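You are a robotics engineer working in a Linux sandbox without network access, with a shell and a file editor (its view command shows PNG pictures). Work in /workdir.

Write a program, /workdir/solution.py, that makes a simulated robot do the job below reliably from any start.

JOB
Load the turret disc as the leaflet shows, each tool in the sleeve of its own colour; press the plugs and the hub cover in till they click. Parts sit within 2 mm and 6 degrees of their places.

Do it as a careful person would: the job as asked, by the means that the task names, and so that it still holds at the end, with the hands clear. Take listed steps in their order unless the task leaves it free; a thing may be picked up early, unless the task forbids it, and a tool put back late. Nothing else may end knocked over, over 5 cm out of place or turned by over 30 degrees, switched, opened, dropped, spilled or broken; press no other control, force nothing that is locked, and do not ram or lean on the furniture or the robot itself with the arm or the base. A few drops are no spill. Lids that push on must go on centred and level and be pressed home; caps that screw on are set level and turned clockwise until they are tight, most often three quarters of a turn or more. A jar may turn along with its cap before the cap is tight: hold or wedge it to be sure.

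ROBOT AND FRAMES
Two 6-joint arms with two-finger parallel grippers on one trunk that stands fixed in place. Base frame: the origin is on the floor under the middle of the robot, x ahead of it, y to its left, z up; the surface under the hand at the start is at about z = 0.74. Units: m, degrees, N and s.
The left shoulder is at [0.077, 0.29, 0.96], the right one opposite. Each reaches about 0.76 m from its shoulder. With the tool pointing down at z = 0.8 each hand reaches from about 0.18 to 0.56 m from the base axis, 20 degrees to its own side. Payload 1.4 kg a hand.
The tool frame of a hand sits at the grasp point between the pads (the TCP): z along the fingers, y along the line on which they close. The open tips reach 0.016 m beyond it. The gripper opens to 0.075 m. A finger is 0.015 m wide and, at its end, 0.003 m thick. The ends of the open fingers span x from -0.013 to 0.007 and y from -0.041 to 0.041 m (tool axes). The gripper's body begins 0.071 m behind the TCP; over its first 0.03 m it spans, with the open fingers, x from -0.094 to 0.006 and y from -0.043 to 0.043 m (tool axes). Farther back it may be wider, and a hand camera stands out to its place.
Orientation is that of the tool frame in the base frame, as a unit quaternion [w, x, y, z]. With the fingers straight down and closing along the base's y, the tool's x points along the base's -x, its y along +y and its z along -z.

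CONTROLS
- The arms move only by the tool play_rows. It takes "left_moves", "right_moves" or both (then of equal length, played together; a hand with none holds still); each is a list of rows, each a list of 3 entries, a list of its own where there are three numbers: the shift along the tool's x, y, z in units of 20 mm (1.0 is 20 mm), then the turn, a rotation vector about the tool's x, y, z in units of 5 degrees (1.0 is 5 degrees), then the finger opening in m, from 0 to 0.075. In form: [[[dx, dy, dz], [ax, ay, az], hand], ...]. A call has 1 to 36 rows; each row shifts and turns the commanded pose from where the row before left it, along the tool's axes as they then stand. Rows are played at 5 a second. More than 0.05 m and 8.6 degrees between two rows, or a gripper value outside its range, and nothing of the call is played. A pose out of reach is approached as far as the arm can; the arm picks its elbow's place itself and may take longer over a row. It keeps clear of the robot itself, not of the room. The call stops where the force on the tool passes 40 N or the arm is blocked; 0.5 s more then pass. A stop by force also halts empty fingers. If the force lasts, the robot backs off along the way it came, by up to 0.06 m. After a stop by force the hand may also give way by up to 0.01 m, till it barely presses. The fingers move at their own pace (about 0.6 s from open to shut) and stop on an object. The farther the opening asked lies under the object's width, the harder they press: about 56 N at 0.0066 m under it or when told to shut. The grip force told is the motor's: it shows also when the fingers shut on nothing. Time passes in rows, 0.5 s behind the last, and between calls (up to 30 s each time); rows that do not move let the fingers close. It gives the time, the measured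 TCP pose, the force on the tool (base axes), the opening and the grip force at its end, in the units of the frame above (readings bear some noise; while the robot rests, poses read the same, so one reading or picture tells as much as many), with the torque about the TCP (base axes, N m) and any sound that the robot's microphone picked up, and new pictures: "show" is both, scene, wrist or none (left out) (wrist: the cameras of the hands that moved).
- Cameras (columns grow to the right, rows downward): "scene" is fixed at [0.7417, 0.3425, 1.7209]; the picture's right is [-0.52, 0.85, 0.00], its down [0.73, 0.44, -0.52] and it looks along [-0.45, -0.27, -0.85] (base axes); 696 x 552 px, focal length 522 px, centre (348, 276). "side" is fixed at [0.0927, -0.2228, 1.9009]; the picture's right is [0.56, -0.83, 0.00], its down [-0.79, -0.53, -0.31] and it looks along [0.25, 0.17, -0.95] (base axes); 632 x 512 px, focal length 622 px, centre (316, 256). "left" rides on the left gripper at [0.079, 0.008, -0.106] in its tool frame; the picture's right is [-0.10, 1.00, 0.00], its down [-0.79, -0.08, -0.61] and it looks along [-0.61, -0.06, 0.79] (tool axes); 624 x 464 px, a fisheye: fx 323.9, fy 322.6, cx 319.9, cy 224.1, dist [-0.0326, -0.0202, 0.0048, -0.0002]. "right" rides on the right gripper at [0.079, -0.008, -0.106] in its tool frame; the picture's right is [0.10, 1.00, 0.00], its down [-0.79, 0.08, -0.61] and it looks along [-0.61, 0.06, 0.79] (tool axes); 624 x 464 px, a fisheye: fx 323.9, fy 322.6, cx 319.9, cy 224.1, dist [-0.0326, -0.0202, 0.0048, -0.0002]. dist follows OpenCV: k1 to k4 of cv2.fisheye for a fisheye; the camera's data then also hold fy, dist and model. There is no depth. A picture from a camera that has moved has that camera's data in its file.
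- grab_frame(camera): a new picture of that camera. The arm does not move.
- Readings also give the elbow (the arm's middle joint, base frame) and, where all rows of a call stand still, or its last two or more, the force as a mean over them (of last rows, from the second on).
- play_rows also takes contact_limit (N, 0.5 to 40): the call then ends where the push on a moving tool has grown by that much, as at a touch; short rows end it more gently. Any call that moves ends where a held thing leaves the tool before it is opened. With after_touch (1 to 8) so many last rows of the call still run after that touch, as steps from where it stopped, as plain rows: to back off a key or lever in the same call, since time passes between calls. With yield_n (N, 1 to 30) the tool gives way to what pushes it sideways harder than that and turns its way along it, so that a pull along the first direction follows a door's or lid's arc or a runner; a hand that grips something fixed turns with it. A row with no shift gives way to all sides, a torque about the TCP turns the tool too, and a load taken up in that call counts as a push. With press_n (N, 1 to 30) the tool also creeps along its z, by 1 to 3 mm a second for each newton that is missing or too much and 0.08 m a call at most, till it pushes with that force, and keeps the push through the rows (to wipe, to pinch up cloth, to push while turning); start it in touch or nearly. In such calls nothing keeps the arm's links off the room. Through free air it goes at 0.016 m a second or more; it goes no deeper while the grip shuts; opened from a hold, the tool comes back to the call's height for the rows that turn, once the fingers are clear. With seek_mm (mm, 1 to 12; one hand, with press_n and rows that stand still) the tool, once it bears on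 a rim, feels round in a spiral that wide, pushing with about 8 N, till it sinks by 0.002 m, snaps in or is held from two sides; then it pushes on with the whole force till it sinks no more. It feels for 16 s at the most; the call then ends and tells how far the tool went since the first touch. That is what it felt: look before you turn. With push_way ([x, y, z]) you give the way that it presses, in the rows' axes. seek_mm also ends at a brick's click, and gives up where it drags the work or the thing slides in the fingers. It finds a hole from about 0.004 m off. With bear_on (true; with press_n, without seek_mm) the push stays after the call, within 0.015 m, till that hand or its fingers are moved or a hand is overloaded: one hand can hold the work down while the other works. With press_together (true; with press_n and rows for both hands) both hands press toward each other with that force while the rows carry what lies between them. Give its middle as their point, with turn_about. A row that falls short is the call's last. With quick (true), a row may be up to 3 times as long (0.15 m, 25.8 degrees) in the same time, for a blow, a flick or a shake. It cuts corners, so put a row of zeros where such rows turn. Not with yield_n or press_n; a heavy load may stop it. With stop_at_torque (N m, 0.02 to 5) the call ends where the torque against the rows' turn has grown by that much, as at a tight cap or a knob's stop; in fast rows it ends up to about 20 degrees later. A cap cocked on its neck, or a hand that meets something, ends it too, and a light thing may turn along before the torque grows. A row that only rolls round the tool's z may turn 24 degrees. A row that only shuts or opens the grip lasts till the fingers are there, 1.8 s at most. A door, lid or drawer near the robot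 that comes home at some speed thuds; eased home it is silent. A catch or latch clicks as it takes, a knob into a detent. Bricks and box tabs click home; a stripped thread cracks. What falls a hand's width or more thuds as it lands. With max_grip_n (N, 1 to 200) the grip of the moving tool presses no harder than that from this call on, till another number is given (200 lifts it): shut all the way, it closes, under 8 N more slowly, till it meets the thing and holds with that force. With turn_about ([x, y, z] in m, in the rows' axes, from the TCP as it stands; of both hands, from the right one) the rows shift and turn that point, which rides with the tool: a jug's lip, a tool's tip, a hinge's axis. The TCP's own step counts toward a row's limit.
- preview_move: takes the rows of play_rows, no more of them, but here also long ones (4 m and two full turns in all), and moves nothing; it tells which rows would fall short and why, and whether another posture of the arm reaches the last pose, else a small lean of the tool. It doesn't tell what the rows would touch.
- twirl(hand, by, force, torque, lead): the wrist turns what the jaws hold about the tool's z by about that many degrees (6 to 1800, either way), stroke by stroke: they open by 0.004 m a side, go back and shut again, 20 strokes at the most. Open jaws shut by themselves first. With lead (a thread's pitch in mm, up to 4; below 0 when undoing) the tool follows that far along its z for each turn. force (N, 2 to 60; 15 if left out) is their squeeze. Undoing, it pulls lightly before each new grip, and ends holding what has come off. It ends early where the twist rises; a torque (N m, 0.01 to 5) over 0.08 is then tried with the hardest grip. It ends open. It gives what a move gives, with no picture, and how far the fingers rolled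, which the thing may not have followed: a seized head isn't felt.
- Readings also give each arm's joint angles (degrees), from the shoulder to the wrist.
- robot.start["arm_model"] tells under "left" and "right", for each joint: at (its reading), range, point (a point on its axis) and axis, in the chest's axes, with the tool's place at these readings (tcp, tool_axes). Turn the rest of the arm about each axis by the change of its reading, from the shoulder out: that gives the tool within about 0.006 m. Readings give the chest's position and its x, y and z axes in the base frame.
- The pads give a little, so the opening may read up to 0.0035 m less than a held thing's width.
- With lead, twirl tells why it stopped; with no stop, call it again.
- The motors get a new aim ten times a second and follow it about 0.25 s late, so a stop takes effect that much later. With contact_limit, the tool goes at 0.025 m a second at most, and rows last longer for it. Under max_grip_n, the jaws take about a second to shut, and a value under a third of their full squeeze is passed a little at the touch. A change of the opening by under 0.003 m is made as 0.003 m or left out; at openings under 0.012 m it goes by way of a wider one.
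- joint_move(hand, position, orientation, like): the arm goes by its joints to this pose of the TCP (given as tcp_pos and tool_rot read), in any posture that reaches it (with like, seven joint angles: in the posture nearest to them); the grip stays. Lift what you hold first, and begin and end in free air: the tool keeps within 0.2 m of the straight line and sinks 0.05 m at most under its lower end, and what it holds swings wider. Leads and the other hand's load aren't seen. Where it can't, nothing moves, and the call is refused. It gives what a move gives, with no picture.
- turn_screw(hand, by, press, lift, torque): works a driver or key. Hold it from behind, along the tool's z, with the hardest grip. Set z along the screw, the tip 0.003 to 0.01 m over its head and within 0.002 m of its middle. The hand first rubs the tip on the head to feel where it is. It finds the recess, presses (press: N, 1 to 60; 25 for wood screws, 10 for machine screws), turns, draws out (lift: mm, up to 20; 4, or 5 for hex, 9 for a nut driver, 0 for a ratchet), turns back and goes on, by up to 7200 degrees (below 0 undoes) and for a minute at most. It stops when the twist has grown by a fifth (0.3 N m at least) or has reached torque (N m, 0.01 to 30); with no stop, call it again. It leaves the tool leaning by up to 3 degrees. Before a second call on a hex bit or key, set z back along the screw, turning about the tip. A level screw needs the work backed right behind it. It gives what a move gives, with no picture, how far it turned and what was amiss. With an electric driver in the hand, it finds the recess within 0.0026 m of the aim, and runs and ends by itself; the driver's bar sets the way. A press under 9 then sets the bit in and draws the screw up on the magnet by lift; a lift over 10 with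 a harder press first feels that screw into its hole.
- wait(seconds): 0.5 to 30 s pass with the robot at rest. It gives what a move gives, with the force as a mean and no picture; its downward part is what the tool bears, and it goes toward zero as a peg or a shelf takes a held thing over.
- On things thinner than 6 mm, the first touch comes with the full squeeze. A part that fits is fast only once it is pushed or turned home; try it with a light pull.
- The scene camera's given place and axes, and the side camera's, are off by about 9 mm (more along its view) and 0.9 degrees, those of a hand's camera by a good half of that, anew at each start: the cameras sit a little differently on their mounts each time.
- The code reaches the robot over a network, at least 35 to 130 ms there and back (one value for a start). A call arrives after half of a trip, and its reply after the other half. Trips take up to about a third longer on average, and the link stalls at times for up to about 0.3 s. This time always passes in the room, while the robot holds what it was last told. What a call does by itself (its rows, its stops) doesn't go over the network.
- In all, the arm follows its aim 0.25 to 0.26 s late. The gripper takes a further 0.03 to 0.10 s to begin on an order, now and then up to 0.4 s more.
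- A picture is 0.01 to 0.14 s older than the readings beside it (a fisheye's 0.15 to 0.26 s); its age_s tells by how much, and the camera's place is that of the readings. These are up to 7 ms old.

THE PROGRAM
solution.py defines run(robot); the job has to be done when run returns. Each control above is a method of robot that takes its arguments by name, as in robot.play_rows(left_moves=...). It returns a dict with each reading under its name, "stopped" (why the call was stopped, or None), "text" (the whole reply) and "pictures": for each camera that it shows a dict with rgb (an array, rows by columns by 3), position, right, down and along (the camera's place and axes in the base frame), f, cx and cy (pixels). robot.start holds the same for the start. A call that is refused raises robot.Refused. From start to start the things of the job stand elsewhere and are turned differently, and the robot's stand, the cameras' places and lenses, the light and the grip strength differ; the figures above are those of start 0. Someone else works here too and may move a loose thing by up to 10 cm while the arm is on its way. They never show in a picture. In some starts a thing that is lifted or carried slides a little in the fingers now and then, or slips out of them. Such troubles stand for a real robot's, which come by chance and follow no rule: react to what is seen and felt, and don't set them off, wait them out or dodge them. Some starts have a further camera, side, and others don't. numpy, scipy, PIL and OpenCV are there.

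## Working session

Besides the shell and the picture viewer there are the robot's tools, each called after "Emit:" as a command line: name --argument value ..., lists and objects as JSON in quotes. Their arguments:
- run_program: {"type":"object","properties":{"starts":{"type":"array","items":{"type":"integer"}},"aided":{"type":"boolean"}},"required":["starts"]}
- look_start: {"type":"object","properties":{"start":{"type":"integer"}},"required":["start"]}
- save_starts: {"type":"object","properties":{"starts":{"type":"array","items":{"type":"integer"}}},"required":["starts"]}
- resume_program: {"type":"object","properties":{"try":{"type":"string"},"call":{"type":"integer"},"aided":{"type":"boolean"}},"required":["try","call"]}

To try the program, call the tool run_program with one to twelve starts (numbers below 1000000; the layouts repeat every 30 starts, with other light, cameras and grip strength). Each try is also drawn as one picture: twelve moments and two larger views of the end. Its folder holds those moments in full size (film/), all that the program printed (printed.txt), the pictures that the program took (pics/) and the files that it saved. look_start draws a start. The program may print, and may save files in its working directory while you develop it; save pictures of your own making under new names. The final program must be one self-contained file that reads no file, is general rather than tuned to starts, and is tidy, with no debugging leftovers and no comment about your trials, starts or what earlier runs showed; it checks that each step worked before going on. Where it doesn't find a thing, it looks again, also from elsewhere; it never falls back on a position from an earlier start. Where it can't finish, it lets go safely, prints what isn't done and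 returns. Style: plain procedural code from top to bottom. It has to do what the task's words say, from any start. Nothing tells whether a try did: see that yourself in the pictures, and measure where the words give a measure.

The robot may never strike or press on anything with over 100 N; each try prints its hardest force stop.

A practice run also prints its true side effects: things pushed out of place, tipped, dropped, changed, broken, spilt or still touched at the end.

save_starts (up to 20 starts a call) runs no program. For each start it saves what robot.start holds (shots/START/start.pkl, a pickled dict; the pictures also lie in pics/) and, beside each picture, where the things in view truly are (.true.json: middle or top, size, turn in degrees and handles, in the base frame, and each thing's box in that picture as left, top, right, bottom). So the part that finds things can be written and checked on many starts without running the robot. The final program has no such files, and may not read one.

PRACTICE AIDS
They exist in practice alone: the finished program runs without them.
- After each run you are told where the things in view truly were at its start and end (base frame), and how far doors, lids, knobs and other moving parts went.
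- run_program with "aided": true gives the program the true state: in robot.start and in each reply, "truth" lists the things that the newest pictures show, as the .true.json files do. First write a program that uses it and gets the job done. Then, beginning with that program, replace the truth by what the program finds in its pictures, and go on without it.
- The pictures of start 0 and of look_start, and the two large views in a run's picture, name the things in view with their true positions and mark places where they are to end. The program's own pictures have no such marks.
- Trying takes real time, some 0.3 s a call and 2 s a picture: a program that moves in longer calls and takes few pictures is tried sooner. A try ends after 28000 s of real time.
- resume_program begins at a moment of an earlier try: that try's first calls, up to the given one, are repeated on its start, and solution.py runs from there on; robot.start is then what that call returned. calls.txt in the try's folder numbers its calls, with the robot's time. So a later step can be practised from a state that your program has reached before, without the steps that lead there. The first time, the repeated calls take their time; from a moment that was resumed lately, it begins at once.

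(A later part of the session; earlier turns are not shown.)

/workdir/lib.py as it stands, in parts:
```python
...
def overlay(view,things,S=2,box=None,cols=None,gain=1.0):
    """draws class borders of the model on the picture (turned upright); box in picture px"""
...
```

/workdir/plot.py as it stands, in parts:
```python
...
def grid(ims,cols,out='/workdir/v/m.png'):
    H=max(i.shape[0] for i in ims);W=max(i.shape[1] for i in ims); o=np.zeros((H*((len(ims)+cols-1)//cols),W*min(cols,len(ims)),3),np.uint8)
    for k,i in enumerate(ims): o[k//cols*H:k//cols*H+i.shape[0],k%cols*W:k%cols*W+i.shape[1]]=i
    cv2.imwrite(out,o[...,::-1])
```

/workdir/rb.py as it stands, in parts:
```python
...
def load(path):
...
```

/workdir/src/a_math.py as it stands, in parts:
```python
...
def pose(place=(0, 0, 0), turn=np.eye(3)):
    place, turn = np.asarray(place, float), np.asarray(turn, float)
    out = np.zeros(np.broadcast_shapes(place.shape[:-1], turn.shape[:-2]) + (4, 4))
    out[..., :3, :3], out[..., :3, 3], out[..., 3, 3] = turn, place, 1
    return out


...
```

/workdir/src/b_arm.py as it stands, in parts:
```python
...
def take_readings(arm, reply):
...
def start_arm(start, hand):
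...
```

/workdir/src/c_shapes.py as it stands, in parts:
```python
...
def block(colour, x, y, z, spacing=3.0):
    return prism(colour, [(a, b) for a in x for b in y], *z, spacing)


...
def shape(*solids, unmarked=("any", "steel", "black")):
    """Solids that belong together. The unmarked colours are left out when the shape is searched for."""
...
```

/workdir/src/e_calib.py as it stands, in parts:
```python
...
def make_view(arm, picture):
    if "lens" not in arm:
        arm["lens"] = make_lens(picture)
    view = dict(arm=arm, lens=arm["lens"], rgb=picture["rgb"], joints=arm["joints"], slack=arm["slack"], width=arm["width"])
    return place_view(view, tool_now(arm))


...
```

```bash
cd /workdir; cat src/e_calib.py src/f_find.py src/g_survey.py
```

```text
# ---------------------------------------------------------------- learning how far the arms are off

def make_view(arm, picture):
    if "lens" not in arm:
        arm["lens"] = make_lens(picture)
    view = dict(arm=arm, lens=arm["lens"], rgb=picture["rgb"], joints=arm["joints"], slack=arm["slack"], width=arm["width"])
    return place_view(view, tool_now(arm))


def place_view(view, tool):
    view.update(tool=tool, camera=tool @ camera_mount(view["arm"], view["arm"]["tune"]), hand=gripper(tool, view["width"]))
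    return view


def balance(views):
    """Sets a camera's colour gains so that the table's wood has its usual colour."""
    table = np.stack(np.meshgrid(np.linspace(0.22, 0.6, 30), np.linspace(-0.5, 0.5, 60), [TABLE]), -1)[:, :, 0]
    rgb = np.concatenate([sample(view["rgb"], pixels(view, table)).reshape(-1, 3) for view in views]).astype(float)
    wood = rgb[(rgb[:, 0] > 1.35 * rgb[:, 2]) & (rgb[:, 0] > 1.08 * rgb[:, 1]) & (rgb[:, 0] > 60)]
    ratios = np.median(wood / wood[:, 1:2], 0)
    views[0]["lens"]["gain"] = np.array(PALETTE["wood"][:3]) / ratios / np.median(wood[:, 1])


def whitener(information, shift, turn):
    """Turns a pose's error into standard deviations, allowing for this much error that no picture reveals."""
    spread = np.linalg.inv(information + np.eye(6)) + np.diag([shift] * 3 + [turn] * 3) ** 2
    return np.linalg.cholesky(np.linalg.inv(spread)).T


def note_disc(view, disc, result):
    """Keeps where the disc was seen from the camera."""
    view["arm"]["fixes"].append((view["joints"], view["slack"], inverse(disc["pose"]) @ view["camera"],
                                 whitener(result["information"], 0.0005, 0.1 * DEG)))


def note_fingers(views):
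    """Finds the open fingers in the clearest of these pictures, and so where the camera sits on the hand."""
    trials = []
    for view in views:
        fingers = gripper(view["tool"], view["width"])[:2]
        for reach in (24, 12):
            result = fit(fingers, [dict(view, hand=view["hand"][2:])], [], [0.006] * 3 + [0.2 * DEG] * 3, reach, view["tool"])
        tool = fingers[0]["pose"] @ pose([0, -view["width"] / 2, 0])
        trials.append((result["share"], inverse(tool) @ view["camera"], whitener(result["information"], 0.0004, DEG)))
    views[0]["arm"]["finger_fixes"] = [max(trials, key=lambda trial: trial[0])[1:]]


def calibrate(job):
    """Fits both arms' errors and the disc's place to all that has been noted."""
    size = len(TUNE_MEAN)

    def misfit(values):
        disc = pose([*values[-3:-1], TABLE]) @ spin(2, values[-1])
        parts = []
        for arm, tune in zip(job["arms"], values[:-3].reshape(2, size)):
            parts.append((tune - TUNE_MEAN) / TUNE_SPREAD)
            mount = camera_mount(arm, tune)
            if arm["fixes"]:
                joints, slack, seen, whiten = (np.array(x) for x in zip(*arm["fixes"]))
                errors = (whiten @ to_six(seen @ inverse(modelled_tool(arm, joints, slack, tune) @ mount) @ disc)[..., None])[..., 0]
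                parts.append((errors / (1 + (errors ** 2).sum(1, keepdims=True) / 25) ** 0.35).ravel())
            parts += [whiten @ to_six(seen @ inverse(mount)) for seen, whiten in arm["finger_fixes"]]
        return np.concatenate(parts)

    disc = job["disc"]["pose"]
    first = np.concatenate([arm["tune"] for arm in job["arms"]] + [[*disc[:2, 3], heading(disc)]])
    values = least_squares(misfit, first, x_scale=np.r_[TUNE_SPREAD, TUNE_SPREAD, 0.01, 0.01, 0.01], max_nfev=15).x
    for arm, tune in zip(job["arms"], values[:-3].reshape(2, size)):
        arm["tune"] = tune
    job["disc"]["pose"] = pose([*values[-3:-1], TABLE]) @ spin(2, values[-1])


def spot_disc(view):
    """Searches one picture for the disc; notes and returns it if it is there."""
    room = room_round(pose([0.4, 0, TABLE]))[:2]
    chart = make_chart([view], room[:1], (0.2, -0.4), (0.66, 0.4))
    for place in sweep(chart, SHAPES["disc"], raised(np.eye(4), TABLE), np.arange(-15, 16, 5) * DEG, 1):
        disc = make_thing("disc", place)
        for reach in (14, 6, 3):
            result = fit([disc], [view], room, [0.02] * 3 + [4 * DEG] * 3, reach, raised(disc["pose"], 0.06))
        if result["share"] > 0.5 and result["amount"] > 120:
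            note_disc(view, disc, result)
            return disc


# ---------------------------------------------------------------- finding things

PARTS = ["cover"] + ["plug"] * 3 + ["holder"] * 5 + [colour + kind for kind in (" sleeve", " tool") for colour in SHANKS]


def everything(job):
    return job["fixtures"] + [job["disc"]] + job["parts"]


def is_over(thing, place):
    corners, local = thing["shape"]["corners"], carry(inverse(thing["pose"]), place)
    return ((local > corners.min(0)) & (local < corners.max(0)))[..., :2].all(-1)


def sockets(job, kind):
    """The poses in which parts of this kind stand in their rack."""
    name, places = SOCKETS.get(kind, ("", []))
    return [rack["pose"] @ pose(np.array(at) / 1000) @ spin(2, np.pi) for rack in job["fixtures"] if rack["name"] == name for at in places]


def settle(thing, views, others, reach=10, blur=1.2):
    """Slides and turns a thing on its support till it suits the pictures, and rates it."""
    turn = 0.15 if thing["kind"] in ("holder", "rack", "leaflet") or slant(thing["pose"]) > 0.2 else 1e-4
    result = fit([thing], views, others, [0.01, 0.01, 1e-4, 1e-4, 1e-4, turn], reach, pose(carry(thing["pose"], thing["shape"]["middle"])), blur)
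    colours, area = agreement(thing, views, others)
    thing.update(rating=colours + result["share"] * result["amount"] / (result["amount"] + 8), seen=area, colours=colours, share=result["share"])
    return thing


def find_fixtures(job, views):
    """Finds the two racks and the leaflet."""
    job["fixtures"] = room_round(job["disc"]["pose"])
    chart = make_chart(views, everything(job), *table_bounds(job), 0.006)
    for name, widest in (("tool rack", 90), ("holder rack", 90), ("leaflet", 40)):
        places = sweep(chart, SHAPES[name], pose([0, 0, TABLE]), np.arange(-widest, widest, 5) * DEG, 3)
        found = [settle(make_thing(name, place), views, everything(job), 12, 1.5) for place in places]
        job["fixtures"] += [thing for thing in sorted(found, key=lambda thing: thing["rating"])[-1:] if thing["rating"] > 0.6]


def nearest_views(views, place, count):
    """The pictures that show a place best."""
    def worth(view):
        offset = place - view["camera"][:3, 3]
        far = trace(view["camera"][:3, 3], unit(offset)[None], view["hand"])[0][0]
        return is_valid(view, pixels(view, place)) * (0.3 + (far > 1)) / np.linalg.norm(offset)
    return [view for view in sorted(views, key=worth)[-count:] if worth(view) > 0]


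def overlaps(a, b):
    return np.linalg.norm((carry(a["pose"], a["shape"]["middle"]) - carry(b["pose"], b["shape"]["middle"]))[:2]) < 0.022


def is_free_table(job, place):
    table, *rest = job["fixtures"]
    return is_over(table, place) and not any(is_over(thing, place) for thing in rest if thing["name"] != "platform") and (
        np.linalg.norm((place - job["disc"]["pose"][:3, 3])[:2]) > 0.11)


def best_fit(name, places, views, others):
    return max((settle(make_thing(name, place), views, others) for place in places), key=lambda thing: thing["rating"])


def turned_round(place, angles):
    return place @ spin(2, np.array(angles) * DEG)


def find_parts(job, views, names, low, high, stances):
    """Searches a region for the named parts and adds those it finds; the names still missing are returned."""
    chart, candidates, names = make_chart(views, everything(job), low, high), [], list(names)
    for name in dict.fromkeys(names):
        places = [place for stance, turns in stances(name) for place in sweep(chart, SHAPES[name], raised(stance, TABLE), turns)
                  if is_free_table(job, place[:3, 3])][:names.count(name) + 2]
        for place in places + [p for p in sockets(job, name.split()[-1]) if (p[:2, 3] > low).all() and (p[:2, 3] < high).all()]:
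            near, others = nearest_views(views, carry(place, SHAPES[name]["middle"]), 6), everything(job)
            if agreement(make_thing(name, place), near, others)[0] > -0.25:
                if name == "holder":
                    place = best_fit(name, turned_round(place, (0, 30, 60)), near, others)["pose"]
                candidates.append(best_fit(name, turned_round(place, (0, 90, 180, 270) if name == "holder" else [0]), near, others))
    for thing in sorted(candidates, key=lambda thing: -thing["rating"]):
        if thing["name"] in names and thing["rating"] > 0.7 and thing["share"] > 0.5 and not any(overlaps(thing, part) for part in job["parts"]):
            job["parts"].append(thing)
            names.remove(thing["name"])
    job["candidates"] = job.get("candidates", []) + candidates
    return names


def standing(name):
    return [(np.eye(4), np.arange(0, 90, 30) * DEG if name == "holder" else [0.0])]


# ---------------------------------------------------------------- looking round

PARKED = (45, 0.26, 1.02, 0, 0)
ROUND = ((48, 0.27, 1.0, 0, -4), (22, 0.26, 1.0, -12, -5), (-10, 0.25, 1.0, 0, -6), (-45, 0.28, 1.0, 0, -3), (-52, 0.43, 0.96, 20, 12),
         (-28, 0.42, 0.96, -35, 10), (-12, 0.42, 0.96, 5, 11), (15, 0.42, 0.96, 0, 10), (42, 0.42, 0.96, 0, 10))


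def seen_in(arm, reply):
    return make_view(arm, reply["pictures"][arm["hand"]])


def look_round(job, stops):
    """Takes each hand's camera through these stops, while the other hand is parked."""
    views = []
    for arm in job["arms"]:
        views += [seen_in(arm, swing(job, arm, [joints_for(arm, round_foot(arm, *stop))], True)) for stop in stops]
        swing(job, arm, [joints_for(arm, round_foot(arm, *PARKED))])
    return views


def first_look(job):
    views = [seen_in(arm, job["robot"].start) for arm in job["arms"]]
    for arm in job["arms"]:
        arm["opening"] = 0.075
        swing(job, arm, [joints_for(arm, round_foot(arm, *PARKED))])
    return views + look_round(job, ROUND)


def table_bounds(job):
    corners = carry(job["disc"]["pose"], SHAPES["table"]["corners"])
    return corners.min(0)[:2], corners.max(0)[:2]


def learn_room(job, views):
    """Calibrates the arms on the disc and finds what stands fixed; tells whether the disc was there."""
    for arm in job["arms"]:
        own = [view for view in views if view["arm"] is arm]
        balance(own)
        note_fingers(own[:4])
        arm["fixes"] = []
    discs = [disc for disc in map(spot_disc, views) if disc]
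    if not all(arm["fixes"] for arm in job["arms"]):
        return False
    job["disc"] = discs[len(discs) // 2]
    calibrate(job)
    for view in views:
        place_view(view, modelled_tool(view["arm"], view["joints"], view["slack"], view["arm"]["tune"]))
    find_fixtures(job, views)
    return True


def find_all(job, views, names, low, high):
    """Searches for the bulky parts first, so that they are not taken for tools."""
    tools = [name for name in names if name.endswith("tool")]
    bulky = [name for name in names if name not in tools]
    return [name for group in (bulky, tools) if group for name in find_parts(job, views, group, low, high, standing)]
```

```bash
cd /workdir; cat src/h_plan.py t18.py lib.py rb.py
```

```text
# ---------------------------------------------------------------- free room

CELL, MAP_CORNER, MAP_SIZE = 0.002, np.array([-0.4, -1.2]), (800, 1200)
MARGINS = (0.002, 0.004, 0.007, 0.011, 0.017)


def relief(things):
    """Maps of the things' heights, widened by each of the margins."""
    heights = np.full(MAP_SIZE, TABLE, np.float32)
    for thing in things:
        for part in thing["shape"]["solids"] if thing["name"] != "table" else ():
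            cells = (carry(thing["pose"], part["corners"])[:, :2] - MAP_CORNER) / CELL
            box = tuple(slice(int(a), int(b) + 2) for a, b in zip(cells.min(0), cells.max(0)))
            planes = part["planes"] @ inverse(thing["pose"])
            rise = np.where(np.abs(planes[:, 2]) < 1e-4, 1e-4, planes[:, 2])
            levels = -((np.moveaxis(np.mgrid[box], 0, -1) * CELL + MAP_CORNER) @ planes[:, :2].T + planes[:, 3]) / rise
            top, bottom = levels[..., rise > 0].min(-1), levels[..., rise < 0].max(-1)
            heights[box] = np.maximum(heights[box], np.where(top > bottom, top, 0))
    discs = [np.hypot(*np.mgrid[-9:10, -9:10]) * CELL <= margin + CELL / 4 for margin in MARGINS]
    return np.stack([cv2.dilate(heights, disc.astype(np.uint8)) for disc in discs], -1)


def clearance(maps, points):
    """How many of the margins all these points keep."""
    cells = np.clip(np.nan_to_num((points[..., :2] - MAP_CORNER) / CELL + 0.5).astype(int), 0, np.array(MAP_SIZE) - 1)
    return (maps[cells[..., 0], cells[..., 1]] < points[..., 2:]).all(-2).sum(-1)


def skin(solids, spacing):
    """Points spread over the solids' surfaces."""
    points = [part["corners"] for part in solids]
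    for corners in points[:]:
        for a, b, c in corners[ConvexHull(corners).simplices]:
            count = int(np.linalg.norm([b - a, c - a, c - b], axis=1).max() / spacing) + 1
            points.append([a + ((b - a) * i + (c - a) * j) / count for i in range(count + 1) for j in range(count + 1 - i)])
    points = np.concatenate(points)
    return points[np.unique(np.floor(points / spacing), axis=0, return_index=True)[1]]


FINGER_SKIN = np.concatenate([FINGERS[1]["solids"][0]["corners"], skin(FINGERS[1]["solids"][:1], 0.005), skin(FINGERS[1]["solids"][1:], 0.009)])
PALM_SKIN = skin(PALM["solids"] + (block("dark", (0, 90), (-12, 12), (-140, -115)),), 0.013)
CAMERA_SKIN = skin([block("dark", (-25, 25), (-25, 25), (-35, 2))], 0.009)
WRIST_SKIN = carry(spin(1, np.pi / 2), skin([rod("dark", 62, -35, 98)], 0.02))


def hand_points(arm, q, tools, width):
    """Points all over the hand, its camera and the wrist, put a little low the farther they are from the fingertips."""
    fingers = [(FINGER_SKIN + [0, width / 2, 0]) * [1, side, 1] for side in (1, -1)]
    local = np.concatenate(fingers + [PALM_SKIN, carry(camera_mount(arm, arm["tune"]), CAMERA_SKIN)])
    doubt = 0.0005 + 0.035 * np.hypot(local[:, 0], local[:, 2] - 0.013)
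    return np.concatenate([carry(tools, local) - doubt[:, None] * UP, carry(joint_frames(arm, q)[4], WRIST_SKIN) - 0.01 * UP], -2)


def column(arm, tool, rises):
    """Joint readings that take the tool straight up; it leans outward where the wrist would pass its limit."""
    about = pose(tool[:3, 3]) @ spin(2, readings_for(arm, tool)[0])
    leaned = about @ spin(1, -np.arange(0, 50, 0.5) * DEG) @ inverse(about) @ tool
    q = readings_for(arm, raised(leaned, np.asarray(rises)[:, None]))
    fits = joint_room(arm, q) > 2 * DEG
    return np.where(fits.any(1)[:, None], q[np.arange(len(q)), fits.argmax(1)], np.nan)


# ---------------------------------------------------------------- choosing grasps

LEANS, FACINGS = np.arange(-28, 63, 6) * DEG, np.arange(24) * 15 * DEG
PAD = np.array([0.0, 0.0, 0.011])
# How high on a part the fingertips end, how wide it is there, and how deep it goes into its seat (mm).
HOLDS = {"cover": (10.5, 54, 8), "plug": (17, 22, 12), "holder": (43, 44, 36), "sleeve": (27.5, 32, 26), "white tool": (57, 28, 37),
         "orange tool": (57, 28, 37), "green tool": (48, 14, 37), "red tool": (48, 10, 37), "blue tool": (50, 12, 37)}
GAPS = (0.008, 0.0045)
TIGHTNESS = np.array([np.inf, 8, 3, 1, 0.3, 0])


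def hold_of(part):
    return np.array(HOLDS.get(part["name"]) or HOLDS[part["kind"]]) / 1000


def grasps(part):
    """Tool poses in the part's axes, by lean and facing."""
    tools = tool_pose((0, 0, 0), FACINGS, LEANS[:, None]) @ pose(-PAD)
    return raised(tools, hold_of(part)[0] - carry(tools, FINGERS[1]["solids"][0]["corners"])[..., 2].min(-1))


def trouble(job, maps, part, place, gap, lift, care):
    """By arm, lean and facing, how awkward it is to hold the part at this place with the fingers so far open and to rise from there."""
    tools, costs = place @ grasps(part), []
    for arm in job["arms"]:
        q = readings_for(arm, tools)
        room = np.minimum(joint_room(arm, q), joint_room(arm, readings_for(arm, raised(tools, lift))))
        fits = room > 3 * DEG
        level = np.zeros(room.shape, int)
        level[fits] = clearance(maps, hand_points(arm, q[fits], tools[fits], hold_of(part)[1] + 2 * gap))
        lean = np.arccos(-tools[..., 2, 2])
        posture = care * (lean / (22 * DEG)) ** 2 + (q[..., 4] / (40 * DEG)) ** 2 + (q[..., 5] / (130 * DEG)) ** 2 + np.exp(-room / (4 * DEG))
        costs.append(np.where(fits, TIGHTNESS[level] + posture + 0.02 * (LEANS[:, None] / DEG - 12) ** 2 / 20, np.inf))
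    return np.array(costs)


def pairings(part, here, there):
    """Adds the costs at both ends of a carry, by arm, lean, facing and the turn given to the part on the way."""
    index = np.arange(len(FACINGS))
    total = here[..., None] + there[..., (index[:, None] + index) % len(index)]
    return total + np.where((index % 6 > 0) & (part["kind"] == "holder"), np.inf, 0)[:, None]


def cheapest(job, part, total, goal, gaps):
    arm, lean, facing, turn = np.unravel_index(total.argmin(), total.shape)
    return dict(cost=total.min(), part=part, arm=job["arms"][arm], grasp=grasps(part)[lean, facing], gap=gaps[arm, lean, facing],
                goal=goal @ spin(2, FACINGS[turn]), staged=False)


def picking_costs(job, maps, part):
    """The costs of taking a part from where it is, and the finger gaps that go with them."""
    lift = 0.012 + (0.035 if part["pose"][2, 3] > TABLE + 0.002 else 0)
    costs = np.array([trouble(job, maps, part, part["pose"], gap, lift, 0.3) + k for k, gap in enumerate(GAPS)])
    return costs.min(0) + part.get("refused", 0), np.array(GAPS)[costs.argmin(0)]


def free_spots(job, maps, count):
    """Roomy places on the table, spread out and best near the robot."""
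    free = (maps[..., 0] < TABLE + 0.001) & is_over(job["fixtures"][0], np.dstack([*np.mgrid[:MAP_SIZE[0], :MAP_SIZE[1]], 0 * maps[..., 0]]) * CELL + [*MAP_CORNER, 0])
    room = cv2.distanceTransform(free.astype(np.uint8), cv2.DIST_L2, 5)[::5, ::5] * CELL
    places = np.dstack([*np.mgrid[:MAP_SIZE[0]:5, :MAP_SIZE[1]:5], 0 * room]) * CELL + [*MAP_CORNER, TABLE]
    worth = np.where(room > 0.032, np.minimum(room, 0.07) - 0.15 * np.linalg.norm(places - job["disc"]["pose"][:3, 3] + [0.1, 0, 0], axis=2), -9)
    spots = []
    while len(spots) < count and worth.max() > -9:
        spots.append(places[np.unravel_index(worth.argmax(), worth.shape)])
        worth[np.linalg.norm(places - spots[-1], axis=2) < 0.05] = -9
    return [pose(spot) for spot in spots]


def plan_carry(job, part, seat):
    """The best way to bring a part to its seat: at once or, where that is much easier, by way of a free spot on the table."""
    maps = relief([thing for thing in everything(job) if thing is not part])
    here, gaps = picking_costs(job, maps, part)
    there = trouble(job, maps, part, seat, GAPS[1], hold_of(part)[2] + 0.015, 1.5 if part["kind"] in ("plug", "cover") else 1)
    turns = 1 if part["kind"] == "holder" else len(FACINGS)
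    best = cheapest(job, part, pairings(part, here, there)[..., :turns], seat, gaps)
    detour = 15 if hold_of(part)[1] < 0.015 else 3
    for spot in free_spots(job, maps, 14) if best["cost"] > here.min() + there.min() + detour + 1 or np.isinf(best["cost"]) else ():
        midway = trouble(job, maps, part, spot, GAPS[0], 0.012, 0.3)
        onward = [pairings(part, np.roll(midway, -k, -1), there)[..., :turns].min() for k in range(len(FACINGS))]
        best = min(best, dict(cheapest(job, part, pairings(part, here, midway) + onward + detour, spot, gaps), staged=True), key=lambda plan: plan["cost"])
    return best
from lib import *
def seat_for(job,name,k):
    D=job['disc']['pose']
    if name=='cover': return D@pose([0,0,0.052])
    return D@STATIONS[k]@pose([0,0,dict(plug=-0.012,holder=-0.036,sleeve=0.008,tool=0.007)[name.split()[-1]]])
def desc(job,p):
    a=p['arm']; q0=readings_for(a,p['part']['pose']@p['grasp'])/DEG; q1=readings_for(a,p['goal']@p['grasp'])/DEG
    return '%s c%.1f l%d j56 %d,%d>%d,%d%s'%(a['hand'][0],p['cost'],round(np.arccos(-p['grasp'][2,2])/DEG*-np.sign(p["grasp"][2,0])),q0[4],q0[5],q1[4],q1[5],' g' if p['gap']<0.006 else '')
for s in map(int,sys.argv[1:]):
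    job=pickle.load(open('v/job%d.pkl'%s,'rb')); t=time.time(); print('== layout',s,job['disc']['pose'][:2,3])
    order=[4,3,1,0,6]
    steps=[('cover',0)]+[('plug',k) for k in (5,2,7)]+[('holder',k) for k in order]+[(LABELS[k]+' sleeve',k) for k in order]+[(LABELS[k]+' tool',k) for k in (4,6,3,0,1)]
    for name,k in steps:
        seat=seat_for(job,name,k); c=[p for p in job['parts'] if p['name']==name and not p['done']]; out=[]
        if not c: continue
        for leg in range(3):
            p=min((plan_carry(job,x,seat) for x in c),key=lambda p:p['cost'])
            if np.isinf(p['cost']): out.append('NO WAY %s'%p['part']['pose'][:2,3]); p['part']['pose']=seat; break
            out.append(desc(job,p)); p['part']['pose']=p['goal']; c=[p['part']]
            if not p['staged']: break
        p['part']['done']=True
        if len(out)>1 or p['cost']>VERB if (VERB:=float(__import__('os').environ.get('V',0)))>=0 else 0: print('  %-14s'%name,k+1,' | '.join(out))
    print('  %.0f s'%(time.time()-t))
import sys,glob,json,pickle,time
sys.path.insert(0,'/workdir')
from rb import load, Log, extra
from plot import grid, panel
for _f in sorted(glob.glob('/workdir/src/[a-z]_*.py')): exec(compile(open(_f).read(),_f,'exec'))
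np.set_printoptions(precision=3,suppress=True,linewidth=200)
TNAME={'tool holder':'holder','spotting drill':'red tool','twist drill':'blue tool','reamer':'green tool','countersink':'white tool','bar stop':'orange tool','blanking plug':'plug'}
def truth(s):
    out=[]
    for t in json.load(open('/workdir/shots/%d/pics/000_scene.true.json'%(s%30)))['things']:
        n=TNAME.get(t['name'],t['name'].replace(' reducing',''))
        out.append(dict(make_thing(n,pose([*t['centre'][:2],t['foot_top_z'][0]])@spin(2,t['yaw']*DEG)),tilt=t['tilt']))
    return out
def overlay(view,things,S=2,box=None,cols=None,gain=1.0):
    """draws class borders of the model on the picture (turned upright); box in picture px"""
    x0,y0,x1,y1=box or (0,0,624,464)
    at=np.stack(np.meshgrid((np.arange((x1-x0)*S)+0.5)/S-0.5+x0,(np.arange((y1-y0)*S)+0.5)/S-0.5+y0),-1)
    im=np.clip(cv2.remap(view['rgb'],at.astype(np.float32),None,cv2.INTER_CUBIC)*gain,0,255).astype(np.uint8)
    for t in things:
        f=t['shape']; P=carry(t['pose'],f['points']); eye=view['camera'][:3,3]
        fr=np.einsum('nkc,nc->nk',f['faces']@t['pose'][:3,:3].T,eye-P)>0
        m=(fr[:,0]!=fr[:,1])|(fr.all(1)&((f['faces'][:,0]*f['faces'][:,1]).sum(1)<0.9)); P=P[m]
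        d,_,_=trace(eye,unit(P-eye),things); P=P[d>np.linalg.norm(P-eye,axis=1)-0.0006]
        for u in (pixels(view,P)-[x0,y0]+0.5)*S-0.5:
            if abs(u).max()<5000: cv2.circle(im,tuple(np.round(u*16).astype(int)),12,(0,255,255) if t['name'] in('finger','palm') else (255,0,255),-1,cv2.LINE_AA,4)
    return im[::-1,::-1].copy()
def label(im,t): cv2.putText(im,str(t),(3,12),0,0.42,(255,255,0)); return im
def showfit(view,things,others,S=3,pad=25,gain=1.0,box=None):
    """green: matched edge found; magenta: model point unmatched"""
    P=np.concatenate([pixels(view,carry(t['pose'],t['shape']['corners'])) for t in things]) if box is None else None
    x0,y0,x1,y1=box or (max(0,int(P[:,0].min()-pad)),max(0,int(P[:,1].min()-pad)),min(624,int(P[:,0].max()+pad)),min(464,int(P[:,1].max()+pad)))
    if x1-x0<4 or y1-y0<4: return np.zeros((20,20,3),np.uint8)
    im=np.clip(cv2.resize(view['rgb'][y0:y1,x0:x1],None,fx=S,fy=S,interpolation=cv2.INTER_CUBIC)*gain,0,255).astype(np.uint8)
    f=find_edges(view,things,[t for t in others+view['hand'] if not any(t is u for u in things)],3)
    if f:
        p,a,w,off,sc=f; near=(sc*np.exp(-0.5*(off/0.8)**2)).sum(1)
        for u,n in zip((pixels(view,p)-[x0,y0]+0.5)*S-0.5,near): cv2.circle(im,tuple(np.round(u*16).astype(int)),14,(0,255,0) if n>0.2 else (255,0,255),-1,cv2.LINE_AA,4)
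    return im[::-1,::-1].copy()
def replay(run):
    """job with views from a logged run (uncalibrated)"""
    L=load('/workdir/runs/'+run); st=L[0][2]
    if 'arm_model' not in st: raise Exception('resumed run')
    job=dict(arms=[start_arm(st,h) for h in HANDS],views=[])
    for i,(n,kw,r) in enumerate(L):
        if 'left_tcp_pos' not in r: continue
        for a in job['arms']:
            if i: take_readings(a,r)
            if a['hand'] in r['pictures']: job['views'].append(dict(make_view(a,r['pictures'][a['hand']]),i=i))
    for a in job['arms']:
        vs=[v for v in job['views'] if v['arm'] is a]; balance(vs)
    return job
def replace_views(job):
    for v in job['views']: place_view(v,modelled_tool(v['arm'],v['joints'],v['slack'],v['arm']['tune']))
def fix_errors(job):
    for a in job['arms']:
        for q,s,seen,wh in a['fixes']:
            e=to_six(seen@inverse(modelled_tool(a,q,s,a['tune'])@camera_mount(a,a['tune']))@job['disc']['pose']); yield a['hand'][0],np.r_[e[:3]*1000,e[3:]/DEG],np.linalg.norm(wh@e)

def calibrated(run):
    job=replay(run); V=job['views']
    for a in job['arms']: note_fingers([v for v in V if v['arm'] is a][:4])
    for v in V:
        d=spot_disc(v)
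        if d: job['disc']=d
    calibrate(job); replace_views(job); return job
def aligned_truth(job,s):
    T=truth(s); A=[];B=[]
    for p in job['parts']:
        c=[t for t in T if t['name']==p['name']]
        if c:
            t=min(c,key=lambda t:np.linalg.norm(t['pose'][:2,3]-p['pose'][:2,3]))
            if np.linalg.norm(t['pose'][:2,3]-p['pose'][:2,3])<0.03: A.append(t['pose'][:2,3]);B.append(p['pose'][:2,3])
    A=np.array(A);B=np.array(B); a=(A-A.mean(0))@[1,1j]; b=(B-B.mean(0))@[1,1j]; th=np.angle((b*a.conj()).sum())
    M=pose([*B.mean(0),0])@spin(2,th)@pose([*-A.mean(0),0])
    return [dict(t,pose=M@t['pose']) for t in T]
import numpy as np, os, sys, time, pickle
from scipy.spatial.transform import Rotation as Rot
np.set_printoptions(precision=4,suppress=True,linewidth=200)
def R_of(q): return Rot.from_quat([q[1],q[2],q[3],q[0]]).as_matrix()
DOWN=np.diag([-1.,1.,-1.])
def Rz(d): return Rot.from_euler('z',d,degrees=True).as_matrix()
def Ry(d): return Rot.from_euler('y',d,degrees=True).as_matrix()
def Rx(d): return Rot.from_euler('x',d,degrees=True).as_matrix()
def rows_to(p0,R0,p1,R1,w,step=0.03,ang=7):
    rv=Rot.from_matrix(R0.T@R1).as_rotvec()
    n=int(max(1,np.ceil(np.linalg.norm(p1-p0)/step),np.ceil(np.degrees(np.linalg.norm(rv))/ang)))
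    rows=[];R=R0
    for i in range(n):
        rows.append([list(R.T@(p1-p0)/n/0.02),list(np.degrees(rv)/n/5),w]); R=R@Rot.from_rotvec(rv/n).as_matrix()
    return rows
STD=('time','chest','left_','right_','left joints','right joints')
def extra(r): return ' | '.join(l for l in r['text'].split('\n') if not l.startswith(STD))
class Log:
    def __init__(s,robot):
        s.r=robot; s.start=robot.start; s.Refused=robot.Refused; s.f=open('log.pkl','wb'); s.n=0; s.dump('start',{},robot.start)
    def dump(s,name,kw,r):
        import cv2
        q=dict(r); q['pictures']={c:{**{k:v for k,v in p.items() if k!='rgb'},'png':cv2.imencode('.png',p['rgb'])[1]} for c,p in r.get('pictures',{}).items()}
        pickle.dump((name,kw,q),s.f); s.f.flush()
    def __getattr__(s,name):
        def f(**kw):
            r=getattr(s.r,name)(**kw); s.n+=1; s.dump(name,kw,r); return r
        return f
def load(path):
    import cv2
    out=[]
    with open(path+'/log.pkl','rb') as f:
        while True:
            try: n,kw,r=pickle.load(f)
            except EOFError: break
            for p in r['pictures'].values(): p['rgb']=cv2.imdecode(p.pop('png'),cv2.IMREAD_COLOR)
            out.append((n,kw,r))
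    return out
class Arms:
    def __init__(s,robot):
        s.r=robot; st=robot.start
        s.cmd={h:(np.array(st[h+'_tcp_pos']),R_of(st[h+'_tool_rot'])) for h in('left','right')}
        s.w={h:min(0.075,st[h+'_width']) for h in s.cmd}
    def go(s,h,p,R=None,w=None,show='none',still=2,step=0.03,quiet=False,**kw):
        p=np.array(p,float); R=s.cmd[h][1] if R is None else R; w=s.w[h] if w is None else w
        rows=rows_to(*s.cmd[h],p,R,w,step)
        r=s.r.play_rows(**{h+'_moves':rows+[[[0,0,0],[0,0,0],w]]*still},show=show,**kw)
        s.cmd[h]=(p,R); s.w[h]=w
        if not quiet: s.say(h,r)
        return r
    def say(s,h,r):
        p,R=s.cmd[h]
        print(s.r.n,h,p,'err',np.round((np.array(r[h+'_tcp_pos'])-p)*1000,1),np.round(np.degrees(Rot.from_matrix(R_of(r[h+'_tool_rot'])@R.T).as_rotvec()),2),r[h+'_force'],r[h+'_width'],r[h+'_gripper_force'],r['stopped'],r['time'],extra(r))
```

```bash
cd /workdir; cat t19.py t17.py; cat solution.py
```

```text
from lib import *
J=pickle.load(open('v/job0.pkl','rb')); L=load('runs/021_start0'); A=[start_arm(L[0][2],h) for h in HANDS]; ims=[]
for a,b in zip(A,J['arms']): a['tune']=b['tune']; a['lens']=b['lens']
for i,(n,kw,r) in enumerate(L[1:],1):
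    for a in A: take_readings(a,r)
    if 'right' in r['pictures']:
        v=make_view(A[1],r['pictures']['right']); T=tool_now(A[0]); g=gripper(T,A[0]['width'])
        g+=[dict(name='cam',pose=T@camera_mount(A[0],A[0]['tune']),shape=shape(block('dark',(-25,25),(-25,25),(-35,2)))),dict(name='rod',pose=T,shape=shape(block('dark',(0,90),(-12,12),(-140,-115))))]
        ims.append(overlay(v,g+J['fixtures'][1:3]+[J['disc']] ,2,(110,30,510,330),gain=1.6))
grid(ims[:4],2)
from t12 import *
for run in sys.argv[1:]:
    s=int(run.split('start')[1]); job=replay(run); V=[v for v in job['views'] if v['i']<=22]; job['views']=V; job['parts']=[]; t=time.time()
    learn_room(job,V); miss=find_all(job,V,PARTS,*table_bounds(job)); T=aligned_truth(job,s)
    e=np.array([x[1] for x in fix_errors(job)]); bad=[]
    for u in T:
        c=[p for p in job['parts'] if p['name']==u['name']]
        if not c: continue
        p=min(c,key=lambda p:np.linalg.norm(u['pose'][:2,3]-p['pose'][:2,3])); d=np.linalg.norm(u['pose'][:3,3]-p['pose'][:3,3]); y=abs(wrapped(heading(p['pose'])-heading(u['pose'])))/DEG*(u['name']=='holder')
        if d>0.0025 or y>2.5: bad.append('%s %.1fmm %.0fdeg'%(u['name'],d*1000,y))
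    w=sorted(job['parts'],key=lambda p:p['rating'])[:2]
    print(s,'disc',job['disc']['pose'][:2,3],len(e),'rms %.2f %.2f'%(np.sqrt((e[:,:3]**2).mean()),np.sqrt((e[:,3:]**2).mean())),'miss',miss,['%.2f'%f['rating'] for f in job['fixtures'][3:]],'bad',bad,[(p['name'],'%.2f'%p['rating']) for p in w],'%.0fs'%(time.time()-t),flush=True)
    job.pop('candidates'); pickle.dump(job,open('v/job%d.pkl'%s,'wb'))
import sys; sys.path.insert(0,'/workdir')
from lib import *
def run(robot):
    sys.stdout=open('out.txt','w',buffering=1)
    robot=Log(robot)
    job=dict(robot=robot,arms=[start_arm(robot.start,h) for h in HANDS],clicked=False)
    L,R=job['arms']
    def go(a,p,f,l,pic=False):
        q=joints_for(a,tool_pose(p,f*DEG,l*DEG)); print(q/DEG,joint_room(a,q)/DEG); r=swing(job,a,[q],pic); print(extra(r))
    go(L,(0.3,0.25,1.0),0,0); go(R,(0.3,-0.25,1.0),0,0)
    go(L,(0.36,0.12,0.93),0,0)
    go(R,(0.32,-0.07,1.08),80,35,True)
    go(R,(0.32,-0.12,1.08),80,35)
    go(L,(0.33,0.12,0.93),-90,0)
    go(R,(0.32,-0.09,1.08),80,35,True)
    go(R,(0.32,-0.2,1.08),60,35)
    go(L,(0.33,0.12,0.93),60,0)
    go(R,(0.32,-0.09,1.08),80,35,True)
    go(L,(0.3,0.3,1.0),0,0)
    go(R,(0.24,-0.12,0.92),100,10,True)
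    go(R,(0.21,-0.10,0.92),120,10,True)
```

View /workdir/start0/pics/000_scene.png

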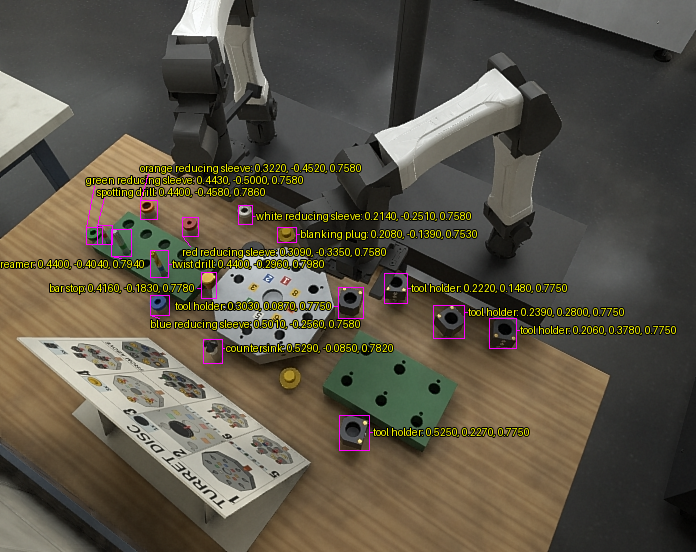

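```bash
cd /workdir; export OMP_NUM_THREADS=1 OPENBLAS_NUM_THREADS=1; python t19.py; ls runs; python - <<'E'
from lib import *
J=pickle.load(open('v/job0.pkl','rb'))
for a in J['arms']:
    print(a['links'],a['limits']/DEG,a['base']); print(a['mount']); print(a['tune'][10:16])
E
```

```text
003_start4
004_start0
005_start0
006_start0
006_start1
007_start1
007_start3
008_start0
009_start0
010_start0
011_start0
012_start0
013_start0
014_start0
015_start0
015_start14
015_start17
015_start2
015_start7
015_start8
016_start0
017_start0
018_start0
019_start0
020_start0
020_start1
020_start2
020_start3
020_start4
020_start5
020_start6
020_start7
020_start8
020_start9
021_start0
[[ 0.02  -0.     0.   ]
 [ 0.    -0.     0.264]
 [ 0.245  0.     0.06 ]
 [-0.     0.    -0.074]
 [-0.044 -0.    -0.166]] [[-173.  148.]
 [ -88.  118.]
 [ -88.   85.]
 [-178.   -2.]
 [ -88.   88.]
 [-118.  118.]] [0.06 0.3  0.96]
[[-0.097 -0.786 -0.61   0.08 ]
 [ 0.995 -0.076 -0.061  0.008]
 [ 0.001 -0.613  0.79  -0.106]
 [ 0.     0.     0.     1.   ]]
[-0.003 -0.001 -0.008 -0.011 -0.003 -0.001]
[[ 0.02   0.     0.   ]
 [ 0.    -0.     0.264]
 [ 0.245  0.     0.06 ]
 [-0.    -0.    -0.074]
 [-0.044 -0.    -0.166]] [[-148.  173.]
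 [ -88.  118.]
 [ -88.   85.]
 [-178.   -2.]
 [ -88.   88.]
 [-118.  118.]] [ 0.06 -0.3   0.96]
[[ 0.098 -0.786 -0.61   0.08 ]
 [ 0.995  0.078  0.059 -0.008]
 [ 0.001 -0.613  0.79  -0.106]
 [ 0.     0.     0.     1.   ]]
[ 0.001 -0.002  0.002  0.002 -0.004 -0.005]
```

View /workdir/v/m.png

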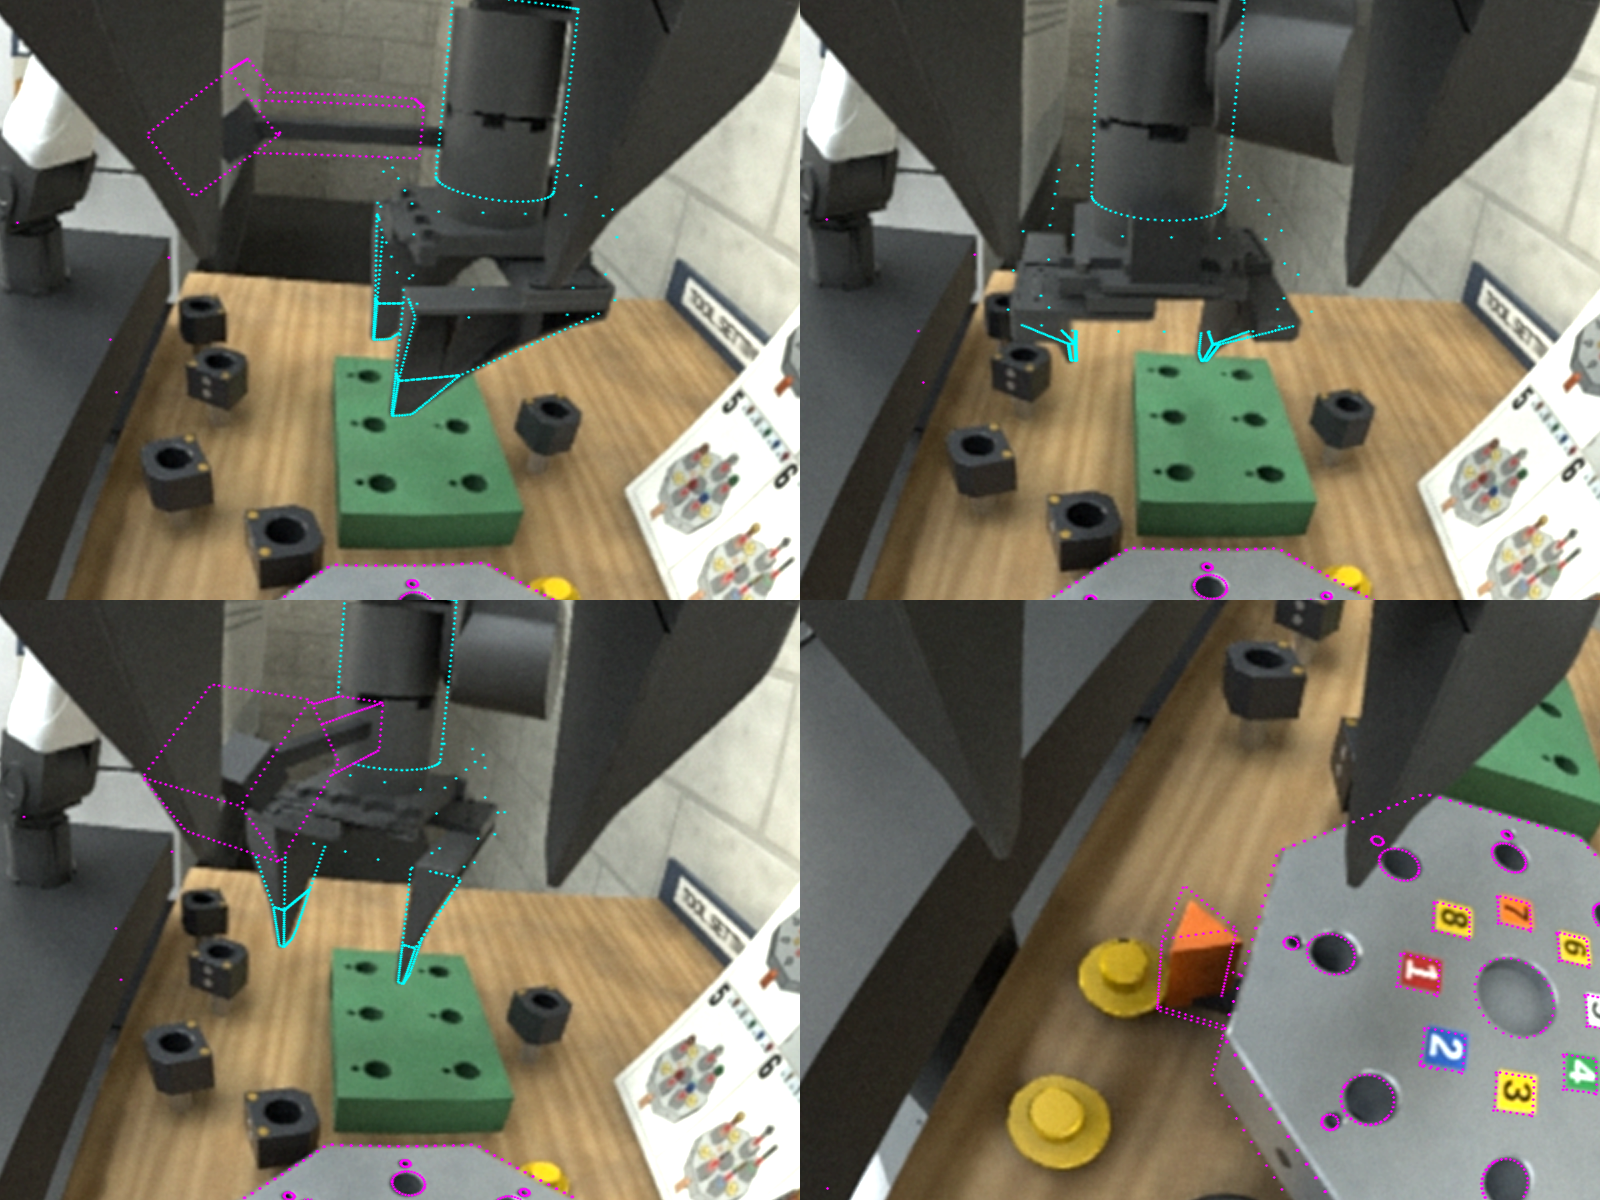

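```bash
cd /workdir; export OMP_NUM_THREADS=1 OPENBLAS_NUM_THREADS=1; cat > t20.py <<'E'
from lib import *
J=pickle.load(open('v/job0.pkl','rb')); L=load('runs/021_start0'); A=[start_arm(L[0][2],h) for h in HANDS]; ims=[]
for a,b in zip(A,J['arms']): a['tune']=b['tune']; a['lens']=b['lens']
V=[]
for i,(n,kw,r) in enumerate(L[1:],1):
    for a in A: take_readings(a,r)
    if 'right' in r['pictures']: V.append(make_view(A[1],r['pictures']['right']))
pl=dict(name='p',pose=pose([0,0,TABLE]),shape=shape(block("dark", (-200, 165), (-430, 430), (70, 120), 8)))
tb=dict(name='t',pose=J['disc']['pose'],shape=shape(block("wood", (-232, 472), (-650, 650), (-30, 0), 8)))
for v in (V[0],V[3],V[4],J['views'][5]): ims.append(overlay(v,[pl,tb,J['fixtures'][2],J['disc']],1,None,gain=1.8))
grid(ims,2)
E
python t20.py
```

```text
(no output)
```

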